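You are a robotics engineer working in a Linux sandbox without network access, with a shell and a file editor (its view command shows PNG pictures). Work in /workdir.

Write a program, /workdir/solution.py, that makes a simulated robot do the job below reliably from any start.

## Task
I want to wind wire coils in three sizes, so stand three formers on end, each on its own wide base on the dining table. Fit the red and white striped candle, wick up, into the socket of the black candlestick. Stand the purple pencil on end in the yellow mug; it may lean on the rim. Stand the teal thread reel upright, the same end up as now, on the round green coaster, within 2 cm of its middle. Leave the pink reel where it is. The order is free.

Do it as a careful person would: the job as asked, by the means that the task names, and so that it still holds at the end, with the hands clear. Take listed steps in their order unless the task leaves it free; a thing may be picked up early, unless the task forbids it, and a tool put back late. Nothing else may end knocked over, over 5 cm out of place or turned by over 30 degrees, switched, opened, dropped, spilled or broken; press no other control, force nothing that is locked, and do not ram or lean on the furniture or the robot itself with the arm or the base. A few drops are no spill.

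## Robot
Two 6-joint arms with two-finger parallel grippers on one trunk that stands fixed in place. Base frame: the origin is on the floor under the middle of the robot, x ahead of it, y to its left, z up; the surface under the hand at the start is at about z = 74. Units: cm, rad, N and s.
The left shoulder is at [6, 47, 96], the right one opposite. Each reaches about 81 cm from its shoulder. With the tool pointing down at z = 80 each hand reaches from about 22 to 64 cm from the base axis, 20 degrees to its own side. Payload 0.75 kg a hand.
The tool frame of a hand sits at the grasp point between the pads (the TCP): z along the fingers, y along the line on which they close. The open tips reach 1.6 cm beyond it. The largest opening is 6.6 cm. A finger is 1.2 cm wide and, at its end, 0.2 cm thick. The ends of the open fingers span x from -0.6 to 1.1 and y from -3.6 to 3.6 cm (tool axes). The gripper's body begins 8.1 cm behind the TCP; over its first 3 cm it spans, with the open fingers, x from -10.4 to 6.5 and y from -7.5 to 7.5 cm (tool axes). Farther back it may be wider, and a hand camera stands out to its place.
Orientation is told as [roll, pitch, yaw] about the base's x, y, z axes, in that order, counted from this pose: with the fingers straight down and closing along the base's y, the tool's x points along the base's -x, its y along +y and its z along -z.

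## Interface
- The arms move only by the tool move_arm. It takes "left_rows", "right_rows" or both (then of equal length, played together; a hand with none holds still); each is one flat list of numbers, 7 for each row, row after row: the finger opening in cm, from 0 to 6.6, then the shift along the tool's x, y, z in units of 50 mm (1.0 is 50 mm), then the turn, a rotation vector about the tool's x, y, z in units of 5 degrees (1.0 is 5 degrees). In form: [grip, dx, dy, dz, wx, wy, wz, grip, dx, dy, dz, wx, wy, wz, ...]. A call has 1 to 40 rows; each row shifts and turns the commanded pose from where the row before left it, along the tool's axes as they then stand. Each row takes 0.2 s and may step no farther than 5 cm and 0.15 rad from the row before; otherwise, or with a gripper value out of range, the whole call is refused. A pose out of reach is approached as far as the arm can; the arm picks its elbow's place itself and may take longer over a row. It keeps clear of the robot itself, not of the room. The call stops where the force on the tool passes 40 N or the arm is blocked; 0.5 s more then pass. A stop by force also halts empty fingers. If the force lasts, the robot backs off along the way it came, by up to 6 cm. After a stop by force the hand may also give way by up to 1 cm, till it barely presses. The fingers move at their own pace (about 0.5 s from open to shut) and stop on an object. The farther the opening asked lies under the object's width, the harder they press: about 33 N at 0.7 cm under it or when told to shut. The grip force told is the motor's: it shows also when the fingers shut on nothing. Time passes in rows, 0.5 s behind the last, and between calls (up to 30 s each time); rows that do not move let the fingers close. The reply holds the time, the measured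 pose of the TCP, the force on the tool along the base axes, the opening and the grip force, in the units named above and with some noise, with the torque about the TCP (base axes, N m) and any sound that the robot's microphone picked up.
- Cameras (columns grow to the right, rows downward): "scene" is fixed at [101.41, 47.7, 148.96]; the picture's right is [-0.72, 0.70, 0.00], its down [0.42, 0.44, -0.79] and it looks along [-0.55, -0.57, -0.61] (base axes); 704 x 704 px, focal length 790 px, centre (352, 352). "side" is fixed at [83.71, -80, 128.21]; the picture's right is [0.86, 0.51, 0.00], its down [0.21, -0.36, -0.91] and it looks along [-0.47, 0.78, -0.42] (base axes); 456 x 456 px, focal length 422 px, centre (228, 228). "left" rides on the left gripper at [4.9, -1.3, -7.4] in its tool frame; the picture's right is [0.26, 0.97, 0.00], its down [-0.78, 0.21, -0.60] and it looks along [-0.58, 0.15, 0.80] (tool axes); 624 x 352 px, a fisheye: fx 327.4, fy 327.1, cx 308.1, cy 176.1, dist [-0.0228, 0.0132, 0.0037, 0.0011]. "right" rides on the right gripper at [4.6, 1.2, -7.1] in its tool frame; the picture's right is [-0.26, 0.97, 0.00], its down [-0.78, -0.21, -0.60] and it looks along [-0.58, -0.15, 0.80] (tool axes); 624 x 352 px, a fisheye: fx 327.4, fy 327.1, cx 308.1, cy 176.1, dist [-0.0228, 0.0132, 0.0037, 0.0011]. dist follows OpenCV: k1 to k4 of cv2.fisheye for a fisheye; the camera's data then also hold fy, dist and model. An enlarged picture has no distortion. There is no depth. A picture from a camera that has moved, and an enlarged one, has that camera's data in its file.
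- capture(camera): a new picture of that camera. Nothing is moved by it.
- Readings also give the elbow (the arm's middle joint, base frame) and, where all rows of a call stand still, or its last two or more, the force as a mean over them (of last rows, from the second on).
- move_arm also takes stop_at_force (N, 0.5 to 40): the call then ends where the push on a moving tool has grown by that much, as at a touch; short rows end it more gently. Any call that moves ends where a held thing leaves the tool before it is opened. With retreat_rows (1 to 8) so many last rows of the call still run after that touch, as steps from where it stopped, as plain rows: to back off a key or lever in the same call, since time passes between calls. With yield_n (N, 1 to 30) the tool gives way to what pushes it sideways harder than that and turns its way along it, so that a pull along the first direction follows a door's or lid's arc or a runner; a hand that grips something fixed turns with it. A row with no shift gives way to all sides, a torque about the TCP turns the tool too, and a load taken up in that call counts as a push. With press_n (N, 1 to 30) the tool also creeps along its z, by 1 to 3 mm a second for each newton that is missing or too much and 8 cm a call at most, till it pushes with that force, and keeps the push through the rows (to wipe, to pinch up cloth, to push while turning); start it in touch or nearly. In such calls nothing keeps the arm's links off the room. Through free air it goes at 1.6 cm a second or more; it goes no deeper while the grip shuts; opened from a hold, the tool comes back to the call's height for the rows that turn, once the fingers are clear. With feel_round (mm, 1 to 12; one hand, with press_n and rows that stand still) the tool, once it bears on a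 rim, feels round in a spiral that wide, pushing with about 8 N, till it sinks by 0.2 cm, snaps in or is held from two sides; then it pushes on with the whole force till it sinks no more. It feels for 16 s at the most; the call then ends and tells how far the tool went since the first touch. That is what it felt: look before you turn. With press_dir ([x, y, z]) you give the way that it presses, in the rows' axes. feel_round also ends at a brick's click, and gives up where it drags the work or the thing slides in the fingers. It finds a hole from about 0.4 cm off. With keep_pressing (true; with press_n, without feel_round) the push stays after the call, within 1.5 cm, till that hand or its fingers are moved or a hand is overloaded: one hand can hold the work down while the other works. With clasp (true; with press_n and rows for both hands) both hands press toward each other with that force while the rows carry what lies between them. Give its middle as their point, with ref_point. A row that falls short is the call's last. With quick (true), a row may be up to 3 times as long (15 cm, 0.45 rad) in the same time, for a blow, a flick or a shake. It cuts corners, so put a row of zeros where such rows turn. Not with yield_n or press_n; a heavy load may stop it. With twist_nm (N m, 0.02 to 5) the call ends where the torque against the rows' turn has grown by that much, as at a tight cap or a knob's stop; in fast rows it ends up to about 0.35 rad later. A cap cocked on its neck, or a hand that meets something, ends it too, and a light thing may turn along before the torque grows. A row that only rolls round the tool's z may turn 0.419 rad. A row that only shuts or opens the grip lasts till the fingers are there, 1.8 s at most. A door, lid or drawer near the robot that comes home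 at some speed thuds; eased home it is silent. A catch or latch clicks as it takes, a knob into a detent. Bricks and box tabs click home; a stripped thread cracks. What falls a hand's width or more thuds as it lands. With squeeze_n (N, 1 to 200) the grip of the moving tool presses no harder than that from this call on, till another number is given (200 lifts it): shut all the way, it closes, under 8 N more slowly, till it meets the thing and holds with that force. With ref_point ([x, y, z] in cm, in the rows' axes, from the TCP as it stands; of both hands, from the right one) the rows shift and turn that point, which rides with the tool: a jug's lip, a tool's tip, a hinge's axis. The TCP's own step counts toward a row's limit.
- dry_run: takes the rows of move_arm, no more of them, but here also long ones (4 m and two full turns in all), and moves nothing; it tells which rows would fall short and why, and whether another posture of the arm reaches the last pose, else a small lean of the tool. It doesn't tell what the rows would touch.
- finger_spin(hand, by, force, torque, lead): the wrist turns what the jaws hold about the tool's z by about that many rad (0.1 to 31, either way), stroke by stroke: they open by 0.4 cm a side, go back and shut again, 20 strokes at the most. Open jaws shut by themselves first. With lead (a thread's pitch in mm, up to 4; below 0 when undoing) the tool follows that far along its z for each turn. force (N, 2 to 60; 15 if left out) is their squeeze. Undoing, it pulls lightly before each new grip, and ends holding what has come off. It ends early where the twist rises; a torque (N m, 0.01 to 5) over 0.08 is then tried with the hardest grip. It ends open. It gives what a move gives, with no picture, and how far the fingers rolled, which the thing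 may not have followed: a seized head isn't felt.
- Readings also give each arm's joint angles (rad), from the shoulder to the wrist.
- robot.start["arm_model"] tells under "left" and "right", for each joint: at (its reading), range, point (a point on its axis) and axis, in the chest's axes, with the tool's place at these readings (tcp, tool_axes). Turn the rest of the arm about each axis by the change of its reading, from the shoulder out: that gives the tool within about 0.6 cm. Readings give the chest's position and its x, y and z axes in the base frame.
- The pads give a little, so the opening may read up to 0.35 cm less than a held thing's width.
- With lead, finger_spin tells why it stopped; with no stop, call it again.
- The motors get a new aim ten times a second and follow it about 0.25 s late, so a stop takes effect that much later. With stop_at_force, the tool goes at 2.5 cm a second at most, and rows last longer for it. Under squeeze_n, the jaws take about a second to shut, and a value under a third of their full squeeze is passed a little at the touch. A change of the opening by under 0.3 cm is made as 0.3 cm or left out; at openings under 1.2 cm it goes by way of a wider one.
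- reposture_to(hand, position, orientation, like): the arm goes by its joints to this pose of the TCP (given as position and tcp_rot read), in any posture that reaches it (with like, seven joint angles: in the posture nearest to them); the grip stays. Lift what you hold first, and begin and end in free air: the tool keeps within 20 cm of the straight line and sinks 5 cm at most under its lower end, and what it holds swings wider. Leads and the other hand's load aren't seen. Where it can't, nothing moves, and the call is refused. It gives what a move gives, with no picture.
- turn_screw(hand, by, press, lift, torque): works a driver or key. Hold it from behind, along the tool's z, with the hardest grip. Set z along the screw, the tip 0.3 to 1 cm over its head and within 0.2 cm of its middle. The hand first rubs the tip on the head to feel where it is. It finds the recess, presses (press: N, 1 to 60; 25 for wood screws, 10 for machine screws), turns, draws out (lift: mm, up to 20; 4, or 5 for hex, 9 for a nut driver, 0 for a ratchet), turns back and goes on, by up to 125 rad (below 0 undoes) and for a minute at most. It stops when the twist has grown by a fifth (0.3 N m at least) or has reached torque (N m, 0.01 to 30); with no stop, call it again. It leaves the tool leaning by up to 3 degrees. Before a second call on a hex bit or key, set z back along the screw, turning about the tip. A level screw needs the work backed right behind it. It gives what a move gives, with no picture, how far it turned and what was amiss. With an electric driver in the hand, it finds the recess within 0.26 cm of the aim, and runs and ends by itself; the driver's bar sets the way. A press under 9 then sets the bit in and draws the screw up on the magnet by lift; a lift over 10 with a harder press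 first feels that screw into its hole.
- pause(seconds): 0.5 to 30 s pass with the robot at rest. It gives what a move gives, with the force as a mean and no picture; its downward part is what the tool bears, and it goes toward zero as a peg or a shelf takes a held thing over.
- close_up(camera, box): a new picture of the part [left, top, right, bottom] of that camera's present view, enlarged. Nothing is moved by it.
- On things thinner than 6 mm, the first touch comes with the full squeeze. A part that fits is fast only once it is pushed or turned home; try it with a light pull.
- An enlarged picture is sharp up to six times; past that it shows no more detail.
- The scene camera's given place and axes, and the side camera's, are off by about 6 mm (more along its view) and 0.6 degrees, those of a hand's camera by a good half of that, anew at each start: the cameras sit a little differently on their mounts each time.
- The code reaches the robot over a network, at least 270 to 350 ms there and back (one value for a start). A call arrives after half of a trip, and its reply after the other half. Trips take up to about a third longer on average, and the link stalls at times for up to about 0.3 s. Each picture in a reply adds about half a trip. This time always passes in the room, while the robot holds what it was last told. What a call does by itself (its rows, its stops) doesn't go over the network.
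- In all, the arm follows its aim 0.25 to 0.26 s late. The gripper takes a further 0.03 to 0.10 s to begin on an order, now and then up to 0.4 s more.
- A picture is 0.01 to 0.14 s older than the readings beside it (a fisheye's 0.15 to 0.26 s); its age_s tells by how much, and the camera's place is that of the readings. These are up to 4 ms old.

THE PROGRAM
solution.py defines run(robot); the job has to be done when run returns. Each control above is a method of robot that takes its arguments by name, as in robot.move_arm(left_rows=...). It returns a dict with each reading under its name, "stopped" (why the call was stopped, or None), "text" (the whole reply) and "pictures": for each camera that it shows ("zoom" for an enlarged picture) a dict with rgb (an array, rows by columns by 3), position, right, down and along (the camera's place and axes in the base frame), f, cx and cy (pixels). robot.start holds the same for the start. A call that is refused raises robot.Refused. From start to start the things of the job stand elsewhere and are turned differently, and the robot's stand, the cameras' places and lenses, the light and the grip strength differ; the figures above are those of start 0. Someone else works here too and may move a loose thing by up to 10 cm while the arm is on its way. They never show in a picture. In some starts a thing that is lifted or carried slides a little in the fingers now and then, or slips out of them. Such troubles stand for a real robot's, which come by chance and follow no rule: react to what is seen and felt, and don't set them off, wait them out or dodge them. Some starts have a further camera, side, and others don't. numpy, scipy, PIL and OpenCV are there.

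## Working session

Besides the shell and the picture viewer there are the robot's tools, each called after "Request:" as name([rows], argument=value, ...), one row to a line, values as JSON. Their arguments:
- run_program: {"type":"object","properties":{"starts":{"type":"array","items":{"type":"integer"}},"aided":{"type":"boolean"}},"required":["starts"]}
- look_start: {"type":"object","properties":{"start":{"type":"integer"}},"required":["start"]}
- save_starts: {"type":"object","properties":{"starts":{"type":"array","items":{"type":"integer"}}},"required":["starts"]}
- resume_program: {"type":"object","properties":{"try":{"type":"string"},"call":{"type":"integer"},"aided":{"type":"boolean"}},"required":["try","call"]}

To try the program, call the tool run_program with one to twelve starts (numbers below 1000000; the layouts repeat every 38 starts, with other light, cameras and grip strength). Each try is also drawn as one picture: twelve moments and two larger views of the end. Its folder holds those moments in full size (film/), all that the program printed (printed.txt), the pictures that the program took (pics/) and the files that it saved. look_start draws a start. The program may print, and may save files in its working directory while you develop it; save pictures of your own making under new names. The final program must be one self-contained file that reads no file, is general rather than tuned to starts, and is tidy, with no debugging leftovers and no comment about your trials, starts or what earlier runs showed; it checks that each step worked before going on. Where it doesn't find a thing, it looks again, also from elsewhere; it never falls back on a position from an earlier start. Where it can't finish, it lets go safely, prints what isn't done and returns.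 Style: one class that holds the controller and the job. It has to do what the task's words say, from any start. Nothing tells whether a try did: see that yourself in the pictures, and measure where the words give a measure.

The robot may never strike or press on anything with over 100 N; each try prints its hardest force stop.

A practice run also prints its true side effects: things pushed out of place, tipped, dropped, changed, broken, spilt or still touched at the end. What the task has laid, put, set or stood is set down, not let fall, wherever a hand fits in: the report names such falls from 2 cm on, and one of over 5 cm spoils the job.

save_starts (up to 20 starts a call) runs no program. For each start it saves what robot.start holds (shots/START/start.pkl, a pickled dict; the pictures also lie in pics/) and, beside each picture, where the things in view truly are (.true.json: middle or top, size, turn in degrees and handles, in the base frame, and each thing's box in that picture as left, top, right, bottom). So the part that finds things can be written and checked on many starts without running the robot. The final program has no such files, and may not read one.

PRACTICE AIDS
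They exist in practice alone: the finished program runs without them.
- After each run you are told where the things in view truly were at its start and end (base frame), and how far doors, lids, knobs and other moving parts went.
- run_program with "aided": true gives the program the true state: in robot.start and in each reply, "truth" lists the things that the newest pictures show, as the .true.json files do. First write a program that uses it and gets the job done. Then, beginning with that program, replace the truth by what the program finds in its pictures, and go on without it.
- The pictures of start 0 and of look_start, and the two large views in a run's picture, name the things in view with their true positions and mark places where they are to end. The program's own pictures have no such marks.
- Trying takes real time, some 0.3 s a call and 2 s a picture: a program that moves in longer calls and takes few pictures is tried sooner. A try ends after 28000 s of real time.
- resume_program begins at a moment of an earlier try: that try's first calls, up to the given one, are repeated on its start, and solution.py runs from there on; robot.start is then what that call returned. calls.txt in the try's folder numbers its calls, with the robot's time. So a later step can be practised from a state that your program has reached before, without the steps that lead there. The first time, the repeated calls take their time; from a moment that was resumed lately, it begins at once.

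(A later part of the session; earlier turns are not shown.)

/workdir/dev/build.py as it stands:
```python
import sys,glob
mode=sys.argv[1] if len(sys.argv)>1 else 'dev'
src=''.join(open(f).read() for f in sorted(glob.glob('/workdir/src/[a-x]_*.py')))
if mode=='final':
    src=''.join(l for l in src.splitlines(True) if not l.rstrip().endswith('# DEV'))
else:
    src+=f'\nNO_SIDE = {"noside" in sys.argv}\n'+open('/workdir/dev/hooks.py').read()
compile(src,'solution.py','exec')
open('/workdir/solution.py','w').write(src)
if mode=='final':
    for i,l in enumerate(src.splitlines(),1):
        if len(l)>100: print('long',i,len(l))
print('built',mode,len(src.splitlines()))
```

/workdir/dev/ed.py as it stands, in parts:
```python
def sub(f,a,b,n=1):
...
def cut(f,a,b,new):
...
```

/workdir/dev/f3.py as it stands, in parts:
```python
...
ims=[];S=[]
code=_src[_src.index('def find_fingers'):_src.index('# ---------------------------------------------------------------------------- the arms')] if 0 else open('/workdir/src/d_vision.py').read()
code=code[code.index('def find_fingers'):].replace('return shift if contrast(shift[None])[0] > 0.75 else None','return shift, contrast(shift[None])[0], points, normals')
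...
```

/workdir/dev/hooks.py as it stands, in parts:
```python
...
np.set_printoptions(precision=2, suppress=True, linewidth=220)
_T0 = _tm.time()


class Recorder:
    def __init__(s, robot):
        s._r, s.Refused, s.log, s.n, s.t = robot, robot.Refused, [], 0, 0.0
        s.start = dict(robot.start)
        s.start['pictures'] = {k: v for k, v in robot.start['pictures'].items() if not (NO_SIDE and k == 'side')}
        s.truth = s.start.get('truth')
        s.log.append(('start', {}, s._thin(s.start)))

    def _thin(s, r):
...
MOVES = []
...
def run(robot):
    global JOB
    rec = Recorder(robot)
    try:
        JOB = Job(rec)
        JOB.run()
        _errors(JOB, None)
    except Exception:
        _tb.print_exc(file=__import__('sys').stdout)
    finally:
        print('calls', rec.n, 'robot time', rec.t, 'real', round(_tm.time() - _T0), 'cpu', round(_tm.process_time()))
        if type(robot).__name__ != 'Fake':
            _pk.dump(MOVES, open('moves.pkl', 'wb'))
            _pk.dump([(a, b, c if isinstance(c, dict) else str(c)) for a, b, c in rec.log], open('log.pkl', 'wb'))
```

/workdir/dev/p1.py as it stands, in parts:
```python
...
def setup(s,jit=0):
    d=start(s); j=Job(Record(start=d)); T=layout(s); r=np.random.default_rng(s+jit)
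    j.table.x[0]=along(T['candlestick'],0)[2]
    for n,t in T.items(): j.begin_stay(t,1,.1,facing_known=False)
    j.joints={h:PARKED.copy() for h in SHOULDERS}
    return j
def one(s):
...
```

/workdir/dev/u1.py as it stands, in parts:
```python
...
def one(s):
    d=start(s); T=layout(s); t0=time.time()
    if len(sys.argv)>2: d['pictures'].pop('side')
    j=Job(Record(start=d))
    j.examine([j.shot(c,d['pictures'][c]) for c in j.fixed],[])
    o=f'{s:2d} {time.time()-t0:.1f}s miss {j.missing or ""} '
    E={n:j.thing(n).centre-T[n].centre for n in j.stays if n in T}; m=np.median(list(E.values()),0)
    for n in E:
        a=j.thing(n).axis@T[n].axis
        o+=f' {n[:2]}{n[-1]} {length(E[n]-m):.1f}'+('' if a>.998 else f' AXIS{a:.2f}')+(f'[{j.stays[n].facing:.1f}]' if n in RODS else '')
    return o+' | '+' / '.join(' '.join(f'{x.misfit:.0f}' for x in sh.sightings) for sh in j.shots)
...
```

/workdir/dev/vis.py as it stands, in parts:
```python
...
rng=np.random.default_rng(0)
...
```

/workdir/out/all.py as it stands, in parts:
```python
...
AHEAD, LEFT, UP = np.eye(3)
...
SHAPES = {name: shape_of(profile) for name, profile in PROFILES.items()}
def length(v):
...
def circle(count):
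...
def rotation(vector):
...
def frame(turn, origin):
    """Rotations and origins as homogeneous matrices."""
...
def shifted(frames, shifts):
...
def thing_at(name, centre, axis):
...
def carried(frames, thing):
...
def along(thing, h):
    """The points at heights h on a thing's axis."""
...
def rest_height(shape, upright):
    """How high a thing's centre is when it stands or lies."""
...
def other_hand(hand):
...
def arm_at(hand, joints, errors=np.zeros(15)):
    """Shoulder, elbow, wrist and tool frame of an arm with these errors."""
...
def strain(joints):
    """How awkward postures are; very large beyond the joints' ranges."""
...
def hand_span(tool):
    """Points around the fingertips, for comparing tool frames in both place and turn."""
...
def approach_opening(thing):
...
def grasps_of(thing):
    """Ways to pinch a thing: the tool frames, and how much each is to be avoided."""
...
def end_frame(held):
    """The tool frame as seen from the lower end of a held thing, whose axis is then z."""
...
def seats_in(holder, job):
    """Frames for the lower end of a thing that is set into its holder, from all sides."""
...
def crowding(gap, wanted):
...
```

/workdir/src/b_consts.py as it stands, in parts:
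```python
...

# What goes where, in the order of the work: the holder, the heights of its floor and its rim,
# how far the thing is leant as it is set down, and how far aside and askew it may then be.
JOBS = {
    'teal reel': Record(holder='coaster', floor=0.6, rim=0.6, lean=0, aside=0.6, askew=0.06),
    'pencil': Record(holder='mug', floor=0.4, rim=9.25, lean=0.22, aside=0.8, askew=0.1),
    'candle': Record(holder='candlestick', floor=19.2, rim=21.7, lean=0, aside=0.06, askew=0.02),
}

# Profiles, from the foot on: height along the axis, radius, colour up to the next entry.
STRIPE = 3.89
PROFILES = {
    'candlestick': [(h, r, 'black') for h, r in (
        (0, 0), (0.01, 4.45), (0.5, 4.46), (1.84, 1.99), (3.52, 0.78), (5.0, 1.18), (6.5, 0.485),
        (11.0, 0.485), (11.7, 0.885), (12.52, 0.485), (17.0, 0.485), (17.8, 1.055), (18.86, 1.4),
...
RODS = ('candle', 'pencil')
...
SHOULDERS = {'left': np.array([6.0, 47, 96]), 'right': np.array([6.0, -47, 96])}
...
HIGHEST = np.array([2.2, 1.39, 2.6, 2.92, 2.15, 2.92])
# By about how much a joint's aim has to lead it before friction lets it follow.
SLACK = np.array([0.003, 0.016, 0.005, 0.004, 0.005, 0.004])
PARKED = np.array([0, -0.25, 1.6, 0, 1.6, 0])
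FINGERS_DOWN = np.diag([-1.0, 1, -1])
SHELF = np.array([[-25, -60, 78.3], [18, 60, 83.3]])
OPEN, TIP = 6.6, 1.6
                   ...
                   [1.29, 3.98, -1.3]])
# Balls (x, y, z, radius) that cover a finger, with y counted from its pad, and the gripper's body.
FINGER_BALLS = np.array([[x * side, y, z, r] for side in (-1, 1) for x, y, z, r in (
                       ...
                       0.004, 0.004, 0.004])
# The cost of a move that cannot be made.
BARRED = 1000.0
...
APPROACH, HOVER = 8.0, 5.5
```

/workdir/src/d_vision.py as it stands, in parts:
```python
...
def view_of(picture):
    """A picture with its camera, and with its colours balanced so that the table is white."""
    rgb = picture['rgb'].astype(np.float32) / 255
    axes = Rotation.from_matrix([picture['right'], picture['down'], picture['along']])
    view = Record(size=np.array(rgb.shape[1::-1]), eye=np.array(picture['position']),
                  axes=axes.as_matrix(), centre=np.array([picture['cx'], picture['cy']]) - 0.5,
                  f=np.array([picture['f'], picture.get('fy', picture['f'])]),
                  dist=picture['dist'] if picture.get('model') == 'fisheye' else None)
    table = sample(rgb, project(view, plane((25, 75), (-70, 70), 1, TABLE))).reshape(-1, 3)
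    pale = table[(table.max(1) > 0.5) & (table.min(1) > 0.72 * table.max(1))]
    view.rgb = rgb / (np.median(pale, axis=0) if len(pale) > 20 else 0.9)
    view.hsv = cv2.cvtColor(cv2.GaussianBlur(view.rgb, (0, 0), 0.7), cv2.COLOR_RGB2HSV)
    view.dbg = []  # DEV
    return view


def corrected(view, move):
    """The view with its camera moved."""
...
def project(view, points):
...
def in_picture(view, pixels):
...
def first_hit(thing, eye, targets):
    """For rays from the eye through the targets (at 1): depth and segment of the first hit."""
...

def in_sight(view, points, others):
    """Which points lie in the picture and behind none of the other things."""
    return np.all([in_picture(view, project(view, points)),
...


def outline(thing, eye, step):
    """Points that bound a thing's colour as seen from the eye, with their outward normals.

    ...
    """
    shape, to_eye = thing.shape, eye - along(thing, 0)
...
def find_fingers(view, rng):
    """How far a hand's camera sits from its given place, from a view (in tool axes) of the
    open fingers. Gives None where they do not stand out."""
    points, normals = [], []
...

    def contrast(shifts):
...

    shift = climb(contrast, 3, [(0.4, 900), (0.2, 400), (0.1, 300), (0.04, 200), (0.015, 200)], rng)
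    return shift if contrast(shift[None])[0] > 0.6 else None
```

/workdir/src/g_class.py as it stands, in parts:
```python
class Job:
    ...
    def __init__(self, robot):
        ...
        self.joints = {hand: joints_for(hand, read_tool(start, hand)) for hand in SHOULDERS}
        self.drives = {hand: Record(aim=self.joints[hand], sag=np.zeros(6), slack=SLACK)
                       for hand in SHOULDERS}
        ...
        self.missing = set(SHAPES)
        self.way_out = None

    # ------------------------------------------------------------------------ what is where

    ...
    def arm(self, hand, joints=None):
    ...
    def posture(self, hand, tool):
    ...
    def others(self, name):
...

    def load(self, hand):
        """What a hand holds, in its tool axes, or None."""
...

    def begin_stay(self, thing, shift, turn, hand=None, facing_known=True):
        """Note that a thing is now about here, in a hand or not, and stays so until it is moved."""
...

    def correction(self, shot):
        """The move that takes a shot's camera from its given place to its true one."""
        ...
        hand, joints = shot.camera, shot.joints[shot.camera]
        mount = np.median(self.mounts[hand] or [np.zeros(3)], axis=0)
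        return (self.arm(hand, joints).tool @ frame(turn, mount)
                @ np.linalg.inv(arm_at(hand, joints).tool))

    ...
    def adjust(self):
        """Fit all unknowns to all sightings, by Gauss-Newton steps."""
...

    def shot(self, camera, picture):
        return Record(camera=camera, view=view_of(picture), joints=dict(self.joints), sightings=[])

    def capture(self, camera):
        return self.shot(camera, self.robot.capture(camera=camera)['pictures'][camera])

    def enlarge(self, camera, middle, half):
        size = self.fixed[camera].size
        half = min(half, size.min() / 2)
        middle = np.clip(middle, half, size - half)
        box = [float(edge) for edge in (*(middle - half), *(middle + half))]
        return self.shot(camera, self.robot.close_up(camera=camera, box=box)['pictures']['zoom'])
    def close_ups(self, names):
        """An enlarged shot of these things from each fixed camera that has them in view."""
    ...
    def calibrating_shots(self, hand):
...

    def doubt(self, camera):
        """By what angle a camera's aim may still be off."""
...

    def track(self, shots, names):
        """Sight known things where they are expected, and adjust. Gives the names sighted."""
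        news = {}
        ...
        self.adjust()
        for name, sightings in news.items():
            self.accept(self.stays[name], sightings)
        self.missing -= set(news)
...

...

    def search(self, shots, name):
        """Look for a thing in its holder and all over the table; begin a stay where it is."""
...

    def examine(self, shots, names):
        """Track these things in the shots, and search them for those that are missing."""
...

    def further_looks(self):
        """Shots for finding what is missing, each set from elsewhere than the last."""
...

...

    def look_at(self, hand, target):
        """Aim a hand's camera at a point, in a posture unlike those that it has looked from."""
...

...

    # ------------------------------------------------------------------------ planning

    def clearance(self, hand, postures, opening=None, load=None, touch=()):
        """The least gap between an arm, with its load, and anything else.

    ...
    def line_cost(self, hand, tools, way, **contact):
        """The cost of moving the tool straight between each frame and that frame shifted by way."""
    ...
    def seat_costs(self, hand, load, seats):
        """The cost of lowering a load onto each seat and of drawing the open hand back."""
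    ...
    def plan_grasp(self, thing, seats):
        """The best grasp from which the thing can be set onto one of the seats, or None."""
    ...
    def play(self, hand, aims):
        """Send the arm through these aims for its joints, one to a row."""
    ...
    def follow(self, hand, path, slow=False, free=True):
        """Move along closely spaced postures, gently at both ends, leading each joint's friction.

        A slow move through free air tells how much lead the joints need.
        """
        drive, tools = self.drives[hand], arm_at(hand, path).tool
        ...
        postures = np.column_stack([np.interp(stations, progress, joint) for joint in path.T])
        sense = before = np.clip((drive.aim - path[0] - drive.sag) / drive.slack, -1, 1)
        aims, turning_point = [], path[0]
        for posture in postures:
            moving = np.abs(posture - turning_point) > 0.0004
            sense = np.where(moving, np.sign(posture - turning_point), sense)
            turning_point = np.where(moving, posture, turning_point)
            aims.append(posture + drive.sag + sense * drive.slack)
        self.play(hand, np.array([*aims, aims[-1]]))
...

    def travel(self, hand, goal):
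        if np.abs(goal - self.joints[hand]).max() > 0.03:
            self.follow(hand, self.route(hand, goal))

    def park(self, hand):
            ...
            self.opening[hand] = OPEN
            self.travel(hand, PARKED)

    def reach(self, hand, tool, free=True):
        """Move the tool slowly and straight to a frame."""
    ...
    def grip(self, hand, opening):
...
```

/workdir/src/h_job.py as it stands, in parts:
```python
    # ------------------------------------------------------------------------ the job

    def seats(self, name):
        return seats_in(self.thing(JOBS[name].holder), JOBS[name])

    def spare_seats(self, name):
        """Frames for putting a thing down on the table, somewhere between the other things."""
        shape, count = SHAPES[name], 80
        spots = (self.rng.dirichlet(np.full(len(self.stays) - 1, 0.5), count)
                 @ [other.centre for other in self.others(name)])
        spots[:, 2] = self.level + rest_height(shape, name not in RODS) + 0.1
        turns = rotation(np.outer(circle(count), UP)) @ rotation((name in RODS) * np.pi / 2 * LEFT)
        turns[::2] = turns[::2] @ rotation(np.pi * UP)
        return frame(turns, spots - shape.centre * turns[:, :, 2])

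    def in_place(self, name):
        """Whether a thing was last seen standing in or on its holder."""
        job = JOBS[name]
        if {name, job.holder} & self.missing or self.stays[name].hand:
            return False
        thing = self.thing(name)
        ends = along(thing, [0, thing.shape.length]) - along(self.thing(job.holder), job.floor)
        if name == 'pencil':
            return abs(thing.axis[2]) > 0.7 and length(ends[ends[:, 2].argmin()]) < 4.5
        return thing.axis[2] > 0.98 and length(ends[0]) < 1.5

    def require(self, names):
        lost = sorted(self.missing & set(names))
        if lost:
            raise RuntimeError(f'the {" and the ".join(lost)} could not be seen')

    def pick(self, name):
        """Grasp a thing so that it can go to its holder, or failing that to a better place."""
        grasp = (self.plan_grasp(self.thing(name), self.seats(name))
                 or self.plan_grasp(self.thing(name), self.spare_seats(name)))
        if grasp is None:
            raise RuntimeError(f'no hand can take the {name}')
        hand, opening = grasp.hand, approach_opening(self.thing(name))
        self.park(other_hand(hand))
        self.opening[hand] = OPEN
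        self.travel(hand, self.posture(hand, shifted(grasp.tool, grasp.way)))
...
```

View /workdir/out/a.png

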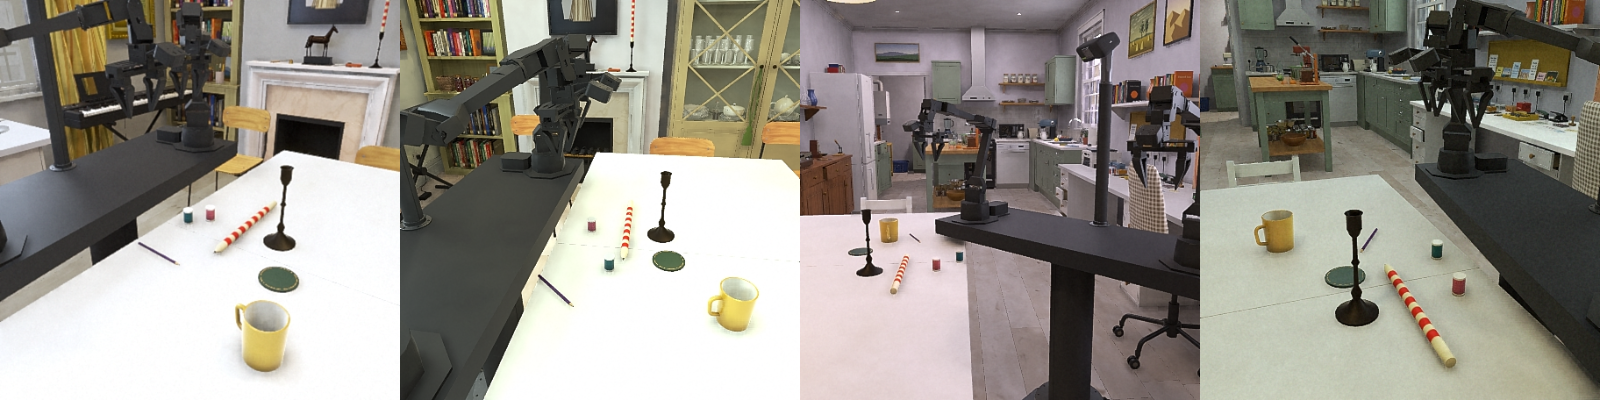

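```bash
cd /workdir/dev; export OMP_NUM_THREADS=1; python - <<'EOF'
from ed import *
# constants
sub('src/b_consts.py',"""# By about how much a joint's aim has to lead it before friction lets it follow.
SLACK = np.array([0.003, 0.016, 0.005, 0.004, 0.005, 0.004])
PARKED = np.array([0, -0.25, 1.6, 0, 1.6, 0])
""","""# By about how much a joint's aim has to lead it: against its weight, and against its friction.
SAG = np.array([0, -0.014, -0.003, 0, 0, 0])
SLACK = np.array([0.0026, 0.02, 0.007, 0.004, 0.004, 0.004])
PARKED = {hand: np.array([inward, -0.25, 1.6, 0, 1.6, 0])
          for hand, inward in (('left', -0.8), ('right', 0.8))}
""")
sub('src/b_consts.py',"""# Balls (x, y, z""","""# Cross sections of a finger: z, the range of x, and the range of y counted from its pad.
FINGER_SECTIONS = np.array([[-7, -2.4, 1.9, 0.7, 2.4], [-5.2, -2.4, 2.7, 0.6, 2.45],
                            [-4.4, -2.1, 2.45, 0.45, 2.5], [-4, -1.9, 2, 0.35, 2.4],
                            [-1.3, -1.05, 1.3, 0.05, 1.6], [TIP, -0.5, 0.5, 0.05, 0.25]])
# Balls (x, y, z""")
sub('src/b_consts.py',"aside=0.06, askew=0.02","aside=0.15, askew=0.02")
# vision
sub('src/d_vision.py',"                  dist=picture['dist'] if picture.get('model') == 'fisheye' else None)","                  dist=picture['dist'] if picture.get('model') == 'fisheye' else None, hand=None)")
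cut('src/d_vision.py',"def in_sight(","def outline(",'''def behind_fingers(view, points):
    """Which points a hand's own fingers hide from its camera."""
    if view.hand is None:
        return np.zeros(len(points), bool)
    eye, rays = view.hand.eye, (points - view.eye) @ view.axes.T @ view.hand.axes
    z = np.arange(FINGER_SECTIONS[0, 0], TIP, 0.2)
    share = (z - eye[2]) / rays[:, 2:]
    x, y = eye[0] + share * rays[:, :1], np.abs(eye[1] + share * rays[:, 1:2]) - view.hand.width / 2
    x0, x1, y0, y1 = (np.interp(z, FINGER_SECTIONS[:, 0], edge) for edge in FINGER_SECTIONS.T[1:])
    return ((share > 0) & (share < 1) & (x0 < x) & (x < x1) & (y0 < y) & (y < y1)).any(1)


def in_sight(view, points, others):
    """Which points lie in the picture, behind neither the fingers nor the other things."""
    return np.all([in_picture(view, project(view, points)), ~behind_fingers(view, points),
                   *(first_hit(other, view.eye, points)[0] > 0.995 for other in others)], axis=0)


''')
# class
sub('src/g_class.py',"Record(aim=self.joints[hand], sag=np.zeros(6), slack=SLACK)","Record(aim=self.joints[hand] + SAG / 2, sag=SAG, slack=SLACK, push=0)")
sub('src/g_class.py',"        self.way_out = None\n","        self.way_out = None\n        self.taken_from = {}\n")
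sub('src/g_class.py',"""        mount = np.median(self.mounts[hand] or [np.zeros(3)], axis=0)
        return (self.arm(hand, joints).tool @ frame(turn, mount)""","""        return (self.arm(hand, joints).tool @ frame(turn, self.mount(hand))""")
sub('src/g_class.py',"    def correction(self",'''    def mount(self, hand):
        """How far a hand's camera sits from its given place."""
        return np.median(self.mounts[hand] or [np.zeros(3)], axis=0)

    def correction(self''')
cut('src/g_class.py',"    def shot(self","    def capture(",'''    def shot(self, camera, picture):
        view = view_of(picture)
        if camera in SHOULDERS:
            own = corrected(view, np.linalg.inv(arm_at(camera, self.joints[camera]).tool))
            if self.width[camera] > OPEN - 0.1 and len(self.mounts[camera]) < 7:
                self.mounts[camera] += find_fingers(own, self.rng)
            view.hand = Record(eye=own.eye + self.mount(camera), axes=own.axes,
                               width=self.width[camera])
        return Record(camera=camera, view=view, joints=dict(self.joints), sightings=[])

''')
sub('src/d_vision.py',"return shift if contrast(shift[None])[0] > 0.6 else None","return [shift] if contrast(shift[None])[0] > 0.6 else []")
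sub('src/d_vision.py',"open fingers. Gives None where they do not stand out.","open fingers. Gives a list of that shift, empty where they do not stand out.")
cut('src/g_class.py',"        for name, sightings in news.items():\n            self.accept","    def search(",'''        self.missing -= {name for name in news if self.accept(self.stays[name], news[name])}

    def accept(self, stay, sightings):
        """Whether fresh sightings show the thing; the false ones among them are dropped.

        Turns its stay end for end, or begins a new one, where they call for it.
        """
        if stay.facing < 0:
            stay.x[3:] *= -1
            stay.expected[3:] *= -1
            stay.facing *= -1
        best = max(sightings, key=lambda sighting: sighting.support)
        if stay.sighted and best.sure and best.misfit > MISFIT:
            sense = np.sign(best.thing.axis @ self.thing(stay.name).axis)
            self.begin_stay(thing_at(stay.name, best.thing.centre, sense * best.thing.axis),
                            3, 0.2, stay.hand)
            stay = self.stays[stay.name]
            for sighting in sightings:
                sighting.stay = stay
            self.adjust()
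        shown = sum(one.support for one in sightings if one.misfit < MISFIT) > 0.45
        for sighting in sightings:
            if not shown or sighting.misfit > MISFIT:
                sighting.weight = np.zeros((6, 6))
        stay.sighted |= shown
        return shown

''')
sub('src/g_class.py',"and adjust. Gives the names sighted.","and adjust.")
sub('src/b_consts.py',"# The cost of a move","# The misfit, in standard deviations, beyond which a sighting does not agree with the others.\nMISFIT = 8.0\n# The cost of a move")
cut('src/g_class.py',"    def further_looks(","    def look_at(",'''    def free_hands(self, point):
        """The hands that hold nothing, the nearer to the point first."""
        return sorted((hand for hand in SHOULDERS if not self.load(hand)),
                      key=lambda hand: length(SHOULDERS[hand] - point))

    def further_looks(self, names):
        """Shots for finding things that are missing, each set from elsewhere than the last."""
        for name in names:
            if name in self.missing and name in self.stays:
                yield self.close_ups([name])
                for hand in self.free_hands(self.thing(name).centre)[:1] * 2:
                    if name in self.missing:
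                        yield [self.look_at(hand, self.thing(name).centre, 22)]
        for hand in SHOULDERS:
            self.park(hand)
        yield [self.capture(camera) for camera in self.fixed]
        for camera, view in self.fixed.items():
            for middle in product((0.3, 0.7), repeat=2):
                yield [self.enlarge(camera, middle * view.size, 0.3 * view.size.min())]
        for y, x in product((-15, 15, -50, 50), (30, 60)):
            spot = np.array([x, y, self.level])
            yield [self.look_at(self.free_hands(spot)[0], spot, 35)]

    def find(self, names):
        """Go on looking until all of these things show."""
        looks = self.further_looks(names)
        while self.missing & set(names) and (shots := next(looks, None)) is not None:
            self.examine(shots)
        self.require(names)

    def require(self, names):
        lost = sorted(self.missing & set(names))
        if lost:
            raise RuntimeError(f'the {" and the ".join(lost)} could not be seen')

    def survey(self, names):
        """Find out anew where the loose things are, these ones without fail."""
        self.missing = set(SHAPES) - {name for name, stay in self.stays.items() if stay.hand}
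        hands = [hand for hand in SHOULDERS if self.calibrated(hand)
                 and length(self.joints[hand] - PARKED[hand]) > 0.2]
        self.examine([self.capture(camera) for camera in (*self.fixed, *hands)])
        self.find(names)

''')
cut('src/g_class.py',"    def examine(","    def free_hands(",'''    def examine(self, shots):
        """Track the things in the shots, and search these for the loose ones that are missing."""
        self.track(shots, list(self.stays))
        for name in SHAPES:
            if name in self.missing and not self.holding(name):
                self.search(shots, name)

''')
sub('src/g_class.py',"    def load(self, hand):",'''    def holding(self, name):
        """The hand that holds a thing, or None."""
        return self.stays[name].hand if name in self.stays else None

    def load(self, hand):''')
sub('src/g_class.py',"    def doubt(self",'''    def calibrated(self, hand):
        return len(self.calibrating_shots(hand)) >= 5 and len(self.mounts[hand]) >= 3

    def doubt(self''')
cut('src/g_class.py',"    def look_at(","    # ------------------------------------------------------------------------ planning",'''    def look_at(self, hand, target, distance):
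        """A shot of a point by a hand's camera, in a posture unlike those of its earlier shots."""
        self.park(other_hand(hand))
        bearing, slant, roll, farther = self.rng.uniform(
            [0, 2.1, 0, 0], [2 * np.pi, 3.1, 2 * np.pi, 20], (2000, 4)).T
        aim = rotation(np.outer(bearing, UP)) @ rotation(np.outer(slant, LEFT))
        turns = aim @ rotation(np.outer(roll, UP)) @ rotation(0.52 * LEFT)
        origins = target - (distance + farther - 10)[:, None] * aim[:, :, 2]
        postures = self.posture(hand, frame(turns, origins))
        cost = (strain(postures) + 0.02 * farther
                + 0.25 * np.abs(postures - self.joints[hand]).max(1))
        for shot in self.calibrating_shots(hand)[-5:]:
            unlike = (postures - shot.joints[hand]) / [0.3, 0.3, 0.4, 0.7, 0.5, 1]
            cost += np.exp(-unlike ** 2).sum(1)
        best = np.argsort(cost)[:300]
        gaps = self.clearance(hand, postures[best])
        cost = cost[best] + 10 * crowding(gaps, 8) + BARRED * (gaps < 3)
        if cost.min() < BARRED:
            self.opening[hand] = OPEN
            self.travel(hand, postures[best[cost.argmin()]])
        return self.capture(hand)

    def calibrate(self, hand):
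        """Find an arm's errors and its camera's seat by looking at the things from five sides."""
        for _ in range(10):
            if self.calibrated(hand):
                return
            middle = np.mean([self.thing(name).centre for name in self.stays], axis=0)
            self.examine([self.look_at(hand, middle + 0.15 * (SHOULDERS[hand] - middle) * LEFT, 32)])
        raise RuntimeError(f'the {hand} arm could not be calibrated')

''')
sub('src/g_class.py',"self.travel(hand, PARKED)","self.travel(hand, PARKED[hand])")
sub('src/g_class.py',"if np.abs(goal - self.joints[hand]).max() > 0.03:","if np.abs(goal - self.joints[hand]).max() > 0.05:")
sub('src/g_class.py',"""        A slow move through free air tells how much lead the joints need.
""","""        A slow move through free air tells how much lead the joints need. Moves into touch that
        follow each other push the harder the more the earlier ones fell short.
""")
sub('src/g_class.py',"""        sense = before = np.clip(""","""        push = 0 if free else drive.push
        sense = before = np.clip(""")
sub('src/g_class.py',"> 0.0004","> 0.001")
cut('src/g_class.py',"            aims.append(posture + drive.sag","    def travel(",'''            aims.append(posture + drive.sag + sense * drive.slack + push)
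        self.play(hand, np.array([*aims, aims[-1]]))
        short = path[-1] - self.joints[hand]
        drive.push = 0 if free else np.clip(push + 0.5 * short, -0.06, 0.06)
        if slow and free:
            lesson = 0.65 * np.clip(short, -0.02, 0.02) * (np.abs(sense) == 1)
            reversal = np.abs(sense - before) / 4
            drive.slack = np.clip(drive.slack + reversal * lesson * sense, 0.5 * SLACK, 1.6 * SLACK)
            drive.sag = np.clip(drive.sag + (1 - reversal) * lesson, SAG - 0.04, SAG + 0.04)

''')
open('/workdir/src/h_job.py','w').write('''
    # ------------------------------------------------------------------------ the job

    def seats(self, name):
        return seats_in(self.thing(JOBS[name].holder), JOBS[name])

    def spare_seats(self, name):
        """Frames for putting a thing down on the table, somewhere between the things."""
        shape, count = SHAPES[name], 300
        corners = [other.centre for other in self.others(name)] + [self.taken_from[name][:3, 3]]
        spots = self.rng.dirichlet(np.full(len(corners), 0.3), count) @ corners
        spots[:, 2] = self.level + rest_height(shape, name not in RODS) + 0.1
        turns = rotation(np.outer(circle(count), UP)) @ rotation((name in RODS) * np.pi / 2 * LEFT)
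        turns[::2] = turns[::2] @ rotation(np.pi * UP)
        return frame(turns, spots - shape.centre * turns[:, :, 2])

    def in_place(self, name):
        """Whether a thing was last seen standing in or on its holder."""
        job = JOBS[name]
        if {name, job.holder} & self.missing or self.holding(name):
            return False
        thing, holder = self.thing(name), self.thing(job.holder)
        if name == 'pencil':
            to_mouth = along(holder, job.rim) - thing.centre
            return (abs(thing.axis[2]) > 0.5 and to_mouth[2] > -1
                    and length(np.cross(to_mouth, thing.axis)) < holder.shape.radius + 0.5)
        gap = along(thing, 0) - along(holder, job.floor)
        return thing.axis[2] > 0.98 and length(gap[:2]) < 1.5 and abs(gap[2]) < 1

    def pick(self, name):
        """Grasp a thing so that it can go to its holder, or failing that to a better place."""
        thing = self.thing(name)
        self.taken_from[name] = shifted(np.eye(4), thing.centre)
        grasp = (self.plan_grasp(thing, self.seats(name))
                 or self.plan_grasp(thing, self.spare_seats(name)))
        if grasp is None:
            raise RuntimeError(f'no hand can take the {name}')
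        hand, tool, opening = grasp.hand, grasp.tool, approach_opening(thing)
        self.park(other_hand(hand))
        self.opening[hand] = OPEN
        self.travel(hand, self.posture(hand, shifted(tool, grasp.way)))
        self.way_out = hand, self.arm(hand).tool
        for cameras, leeway, shares in (([*self.fixed, hand], 2, [0.7, 0.45]),
                                        ([hand], 1, [0.3, 0.15]), ([hand], 0.5, [0])):
            self.missing.add(name)
            self.examine([self.capture(camera) for camera in cameras])
            self.require([name])
            planned, tool = tool, grasps_of(self.thing(name))[0][grasp.index]
            cost = self.line_cost(hand, tool[None], grasp.way, opening=opening,
                                  touch=('table', name))
            if length(hand_span(tool) - hand_span(planned)).max() > leeway or cost >= BARRED:
                raise RuntimeError(f'the {name} is not as it was')
            self.opening[hand] = opening
            for share in shares:
                self.reach(hand, shifted(tool, share * grasp.way), free=share > 0)
        self.grip(hand, 0)
        if abs(self.width[hand] + 0.15 - 2 * thing.shape.radius) > 0.4:
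            raise RuntimeError(f'the fingers did not close on the {name}')
        self.taken_from[name] = tool
        self.begin_stay(self.thing(name), 0.5, 0.1, hand)
        self.reach(hand, shifted(tool, 0.15 * grasp.way + 0.5 * UP))
        self.back_out()

    def place(self, name):
        """Carry a held thing over its holder and set it in, or else put it down."""
        hand, job, seats = self.holding(name), JOBS[name], self.seats(name)
        load = self.load(hand)
        hovers = shifted(seats @ end_frame(load), (job.rim - job.floor + HOVER) * UP)
        postures = self.posture(hand, hovers)
        costs = self.seat_costs(hand, load, seats) + 0.1 * length(postures - self.joints[hand])
        if costs.min() >= BARRED:
            self.put_aside(name)
            return
        self.park(other_hand(hand))
        self.travel(hand, postures[costs.argmin()])
        self.way_out = hand, self.arm(hand).tool
        self.lower(name, costs.argmin())
        self.release(name)

    def lower(self, name, index):
        """Lower a held thing, under watch, from over its holder onto the seat of that index."""
        hand, job = self.holding(name), JOBS[name]
        depth = job.rim - job.floor

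        def offset():
            gap = self.arm(hand).tool @ np.linalg.inv(end) - seat
            return Record(aside=length(gap[:2, 3]), height=gap[2, 3], askew=length(gap[:3, 2]))

        def hold_at(height, free=True):
            self.reach(hand, shifted(seat @ end, height * UP), free)
            print('      offset', offset())  # DEV
            return offset()

        for _ in range(8):
            self.watch(name)
            seat, end = self.seats(name)[index], end_frame(self.load(hand))
            now = offset()
            if now.aside > 5 or now.askew > 0.4:
                raise RuntimeError(f'the {name} or the {job.holder} has shifted')
            lined_up = now.aside < job.aside + 0.5 and now.askew < job.askew + 0.08
            if lined_up and now.height < 0.3:
                return
            if not lined_up or now.height > depth + 2.5:
                if now.height < depth + 1:
                    self.reach(hand, shifted(self.arm(hand).tool, (depth + 4 - now.height) * UP))
                hold_at(depth + 3)
                hold_at(depth + 1.7)
                continue
            if now.height > depth + 0.5:
                for height in (1.1, 0.8, 0.6):
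                    if hold_at(depth + height).aside < job.aside:
                        break
                if depth > 0 and hold_at(depth - 0.7, free=False).height > depth + 0.4:
                    continue
            for _ in range(job.pushes):
                if hold_at(-0.15, free=False).height < 0.1:
                    break
        raise RuntimeError(f'the {name} did not go into place')

    def watch(self, name):
        """Measure anew how a held thing sits in the fingers, and where its holder is."""
        hand, names = self.holding(name), [name, JOBS[name].holder]
        self.begin_stay(self.thing(name), 0.7, 0.1, hand)
        self.missing.update(names)
        self.track([*self.close_ups(names), self.capture(hand)], names)
        if name in self.missing:
            self.begin_stay(self.thing(name), 2, 0.4, hand)
        if self.missing & set(names):
            self.examine([self.capture(camera) for camera in (*self.fixed, hand)])
            self.find(names)

    def put_aside(self, name):
        """Put a held thing down on the table, if possible where it can be taken to its holder."""
        hand = self.holding(name)
        load = self.load(hand)
        tools = np.array([*self.spare_seats(name) @ end_frame(load), self.taken_from[name]])
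        costs = self.line_cost(hand, tools, HOVER * UP, opening=approach_opening(load),
                               touch=['table'])
        free = [tools[index] for index in np.argsort(costs)[:12] if costs[index] < BARRED]
        if not free:
            raise RuntimeError(f'there is no room to put the {name} down')
        tool = next((tool for tool in free
                     if self.plan_grasp(carried(tool, load), self.seats(name))), free[0])
        self.travel(hand, self.posture(hand, shifted(tool, HOVER * UP)))
        self.way_out = hand, self.arm(hand).tool
        self.reach(hand, shifted(tool, UP))
        self.reach(hand, tool, free=False)
        self.release(name)

    def release(self, name):
        """Stop pushing, open the fingers and draw them back along themselves."""
        hand, thing = self.holding(name), self.thing(name)
        tool = self.arm(hand).tool
        self.reach(hand, tool)
        self.begin_stay(thing, 1, 0.3 if name == 'pencil' else 0.06)
        self.way_out = hand, shifted(tool, -6 * tool[:3, 2] + UP)
        self.grip(hand, approach_opening(thing) + 2 * abs(thing.axis[2]) * (name in RODS))
        self.back_out()

    def back_out(self):
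        """Leave the neighbourhood of a thing by the way noted for it."""
        if self.way_out:
            (hand, tool), self.way_out = self.way_out, None
            if self.opening[hand] == 0 and not self.load(hand):
                self.grip(hand, self.width[hand] + 1.5)
            self.reach(hand, tool)

    def step(self, name):
        """Bring one thing to its place from whatever state it is in."""
        self.find([name, JOBS[name].holder])
        if not self.holding(name):
            for hand in SHOULDERS:
                self.calibrate(hand)
            self.pick(name)
        self.place(name)

    def attempt(self, action, *arguments):
        try:
            action(*arguments)
        except (RuntimeError, self.robot.Refused) as trouble:
            print(f'Trouble: {trouble}.')

    def settle(self, name):
        """Work at a thing until it is seen in its place; let go of it safely if it never is."""
        for _ in range(4):
            if self.in_place(name):
                return
            self.attempt(self.step, name)
            self.attempt(self.back_out)
            self.attempt(self.survey, [name, JOBS[name].holder])
        for _ in range(3):
            if self.holding(name):
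                self.attempt(self.put_aside, name)
                self.attempt(self.back_out)

    def run(self):
        self.attempt(self.survey, list(SHAPES))
        undone = list(JOBS)
        for _ in range(2):
            for name in undone:
                self.settle(name)
            self.attempt(self.survey, [*JOBS, *(job.holder for job in JOBS.values())])
            undone = [name for name in JOBS if not self.in_place(name)]
            if not undone:
                break
        for hand in SHOULDERS:
            self.attempt(self.park, hand)
        print(f'Not in place: {", ".join(undone)}.' if undone else 'All three stand in place.')


''')
cut('src/b_consts.py',"# What goes where","# Profiles",'''# What goes where, in the order of the work: the holder, the heights of its floor and its rim,
# how far the thing is leant as it is set down, how far aside and askew it may then be, and how
# many ever harder pushes it gets. The candle is a snug fit under a flared lip.
JOBS = {
    'teal reel': Record(holder='coaster', floor=0.6, rim=0.6,
                        lean=0, aside=0.6, askew=0.06, pushes=1),
    'pencil': Record(holder='mug', floor=0.4, rim=9.25,
                     lean=0.22, aside=0.8, askew=0.1, pushes=2),
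    'candle': Record(holder='candlestick', floor=19.2, rim=21.7,
                     lean=0, aside=0.15, askew=0.02, pushes=4),
}

''')
# log to a file
sub('dev/hooks.py',"_T0 = _tm.time()\n","""_T0 = _tm.time()
import builtins as _bi, io as _io
_LOG = _io.StringIO()
_ECHO = [False]


def print(*a, **k):
    _bi.print(*a, file=_LOG)
    if _ECHO[0] or str(a[0]).startswith(('Trouble', 'Not in', 'All three', 'calls')):
        _bi.print(' '.join(map(str, a))[:220 if _ECHO[0] else 110])
""")
sub('dev/hooks.py',"    rec = Recorder(robot)\n","    rec = Recorder(robot)\n    _ECHO[0] = type(robot).__name__ == 'Fake'\n")
sub('dev/hooks.py',"            _pk.dump(MOVES","            open('log.txt', 'w').write(_LOG.getvalue())\n            _pk.dump(MOVES")
sub('dev/p1.py',"PARKED.copy()","PARKED[h].copy()")
sub('dev/u1.py',"for c in j.fixed],[])","for c in j.fixed])")
EOF
python build.py dev; python u1.py "range(3)"; python p1.py "range(38)" | grep -c NONE
```

```text
built dev 1508
 0 4.6s miss   cak 0.0 mug 0.2 cor 0.1 cae 0.0[8.4] pel 0.1[0.9] tel 0.1 pil 0.1 | 1 1 1 0 2 1 1 / 1 1 1 0 2 1 1
 1 4.7s miss   cak 0.0 mug 0.1 cor 0.0 cae 0.1[8.2] pel 0.2[0.4] tel 0.0 pil 0.1 | 0 1 1 0 1 0 1 / 0 1 1 0 2 0 1
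 2 6.0s miss   cak 0.1 mug 0.2 cor 0.1 cae 0.2[7.9] pel 0.0[0.9] tel 0.0 pil 0.1 | 9 0 1 1 1 0 0 / 1 1 1 0 1 0 0
0
```

```bash
cd /workdir; wc -l src/*.py; cat src/a_head.py src/b_consts.py
```

```text
   17 src/a_head.py
   92 src/b_consts.py
  100 src/c_geometry.py
  296 src/d_vision.py
   60 src/e_arm.py
   73 src/f_grasp.py
  516 src/g_class.py
  210 src/h_job.py
    2 src/x_run.py
 1366 total
"""Stand a candle in its candlestick, a pencil in a mug and a thread reel on a coaster.

Every thing of the job is a solid of revolution, found by fitting its outline to the edges
in a picture. One adjustment over all such sightings gives the things' poses together with
the errors of the cameras and of the arms' joints. Lengths are in cm, angles in rad.
"""
from functools import cache
from itertools import product
from types import SimpleNamespace as Record

import cv2
import numpy as np
from scipy.ndimage import maximum_filter1d, uniform_filter1d
from scipy.spatial.transform import Rotation

AHEAD, LEFT, UP = np.eye(3)

# ---------------------------------------------------------------------------- the things

# What goes where, in the order of the work: the holder, the heights of its floor and its rim,
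# how far the thing is leant as it is set down, how far aside and askew it may then be, and how
# many ever harder pushes it gets. The candle is a snug fit under a flared lip.
JOBS = {
    'teal reel': Record(holder='coaster', floor=0.6, rim=0.6,
                        lean=0, aside=0.6, askew=0.06, pushes=1),
    'pencil': Record(holder='mug', floor=0.4, rim=9.25,
                     lean=0.22, aside=0.8, askew=0.1, pushes=2),
    'candle': Record(holder='candlestick', floor=19.2, rim=21.7,
                     lean=0, aside=0.15, askew=0.02, pushes=4),
}

# Profiles, from the foot on: height along the axis, radius, colour up to the next entry.
STRIPE = 3.89
PROFILES = {
    'candlestick': [(h, r, 'black') for h, r in (
        (0, 0), (0.01, 4.45), (0.5, 4.46), (1.84, 1.99), (3.52, 0.78), (5.0, 1.18), (6.5, 0.485),
        (11.0, 0.485), (11.7, 0.885), (12.52, 0.485), (17.0, 0.485), (17.8, 1.055), (18.86, 1.4),
        (18.87, 1.48), (21.64, 1.48), (22.1, 1.78), (22.11, 0))],
    'mug': [(0, 0, ''), (0.01, 3.7, ''), (9.19, 4.06, 'yellow'), (9.2, 3.69, ''),
            (0.41, 3.3, ''), (0.4, 0, '')],
    'coaster': [(0, 0, ''), (0.01, 4.74, 'green'), (0.59, 4.76, 'green'), (0.6, 0, '')],
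    'candle': [(0, 0, ''), (0.01, 1.0, ''),
               *((h + STRIPE * i, 1.077, colour) for i in range(7)
                 for h, colour in ((5.915, 'red'), (8.065, ''))),
               (33.9, 1.05, ''), (36, 0.4, ''), (36.01, 0, '')],
    'pencil': [(0, 0, 'purple'), (0.01, 0.375, 'purple'), (14.39, 0.375, ''), (15.7, 0.1, ''),
               (15.71, 0, '')],
    **{f'{colour} reel': [(0, 0, ''), (0.01, 1.5, ''), (0.45, 1.5, ''), (0.46, 1.4, colour),
                          (4.04, 1.4, ''), (4.05, 1.5, ''), (4.49, 1.5, ''), (4.5, 0, '')]
       for colour in ('teal', 'pink')},
}
RODS = ('candle', 'pencil')
# The table's rough height, and the step in which it is searched.
TABLE, CELL = 74.0, 1 / 3

# Hue (degrees), saturation and value ranges, after balancing the table to white.
COLOURS = {
    'red': ((-22, 27), (0.55, 1), (0.3, 9)),
    'pink': ((-35, 14), (0.25, 0.66), (0.3, 0.9)),
    'purple': ((250, 345), (0.11, 1), (0.1, 0.75)),
    'teal': ((135, 215), (0.11, 1), (0.07, 0.58)),
    'green': ((60, 178), (0.07, 0.6), (0.08, 0.64)),
    'yellow': ((24, 62), (0.15, 1), (0.45, 9)),
    'black': ((-15, 70), (0.16, 1), (0, 0.36)),
    'cream': ((20, 80), (0.09, 0.62), (0.45, 9)),
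    'pale': ((0, 360), (0, 0.45), (0.62, 9)),
}

# ---------------------------------------------------------------------------- the robot

SHOULDERS = {'left': np.array([6.0, 47, 96]), 'right': np.array([6.0, -47, 96])}
UPPER_ARM, FOREARM, HAND = 30.594, 30.0, 19.97
JOINT_AXES = np.array([UP, LEFT, LEFT, UP, LEFT, UP])
# The joints' ranges in use; they keep the elbow and the wrist bent.
LOWEST = np.array([-2.2, -0.7, 0.25, -2.92, 0.22, -2.92])
HIGHEST = np.array([2.2, 1.39, 2.6, 2.92, 2.15, 2.92])
# By about how much a joint's aim has to lead it: against its weight, and against its friction.
SAG = np.array([0, -0.014, -0.003, 0, 0, 0])
SLACK = np.array([0.0026, 0.02, 0.007, 0.004, 0.004, 0.004])
PARKED = {hand: np.array([inward, -0.25, 1.6, 0, 1.6, 0])
          for hand, inward in (('left', -0.8), ('right', 0.8))}
FINGERS_DOWN = np.diag([-1.0, 1, -1])
SHELF = np.array([[-25, -60, 78.3], [18, 60, 83.3]])
OPEN, TIP = 6.6, 1.6
# Outline of an open finger as its hand's camera sees it, in tool axes.
FINGER = np.array([[-1.0, 3.3, -1.3], [-0.49, 3.3, TIP], [0.5, 3.3, TIP], [0.5, 3.4, TIP],
                   [1.29, 3.98, -1.3]])
# Cross sections of a finger: z, the range of x, and the range of y counted from its pad.
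FINGER_SECTIONS = np.array([[-7, -2.4, 1.9, 0.7, 2.4], [-5.2, -2.4, 2.7, 0.6, 2.45],
                            [-4.4, -2.1, 2.45, 0.45, 2.5], [-4, -1.9, 2, 0.35, 2.4],
                            [-1.3, -1.05, 1.3, 0.05, 1.6], [TIP, -0.5, 0.5, 0.05, 0.25]])
# Balls (x, y, z, radius) that cover a finger, with y counted from its pad, and the gripper's body.
FINGER_BALLS = np.array([[x * side, y, z, r] for side in (-1, 1) for x, y, z, r in (
    (0.3, 0.1, 1.3, 0.4), (0.3, 0.3, 0, 0.8), (0.5, 0.5, -1.6, 1.2), (0.9, 0.9, -3.8, 1.8),
    (1.2, 1.2, -6.5, 2.5))])
BODY_BALLS = np.array([*([0, y, -9.5, 2.9] for y in (-6, -3, 0, 3, 6)), [4.9, 0, -8.5, 2.8],
                       [-5, 0, -12, 3.3], [-8.6, 0, -12, 4.4], [0, 0, -13, 3.9], [0, 0, -17, 4]])
# Expected errors of a fixed camera (shift, turn) and of an arm (joints, shoulder, tool, camera).
CAMERA_ERRORS = np.repeat([0.45, 0.007], 3)
ARM_ERRORS = np.array([0.02, 0.006, 0.01, 0.06, 0.05, 0.06, 1, 0.3, 0.3, 0.6, 0.6, 0.6,
                       0.004, 0.004, 0.004])
# The misfit, in standard deviations, beyond which a sighting does not agree with the others.
MISFIT = 8.0
# The cost of a move that cannot be made.
BARRED = 1000.0
# From how far a grasp is approached, and how high over a rim a thing is looked at.
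APPROACH, HOVER = 8.0, 5.5
```

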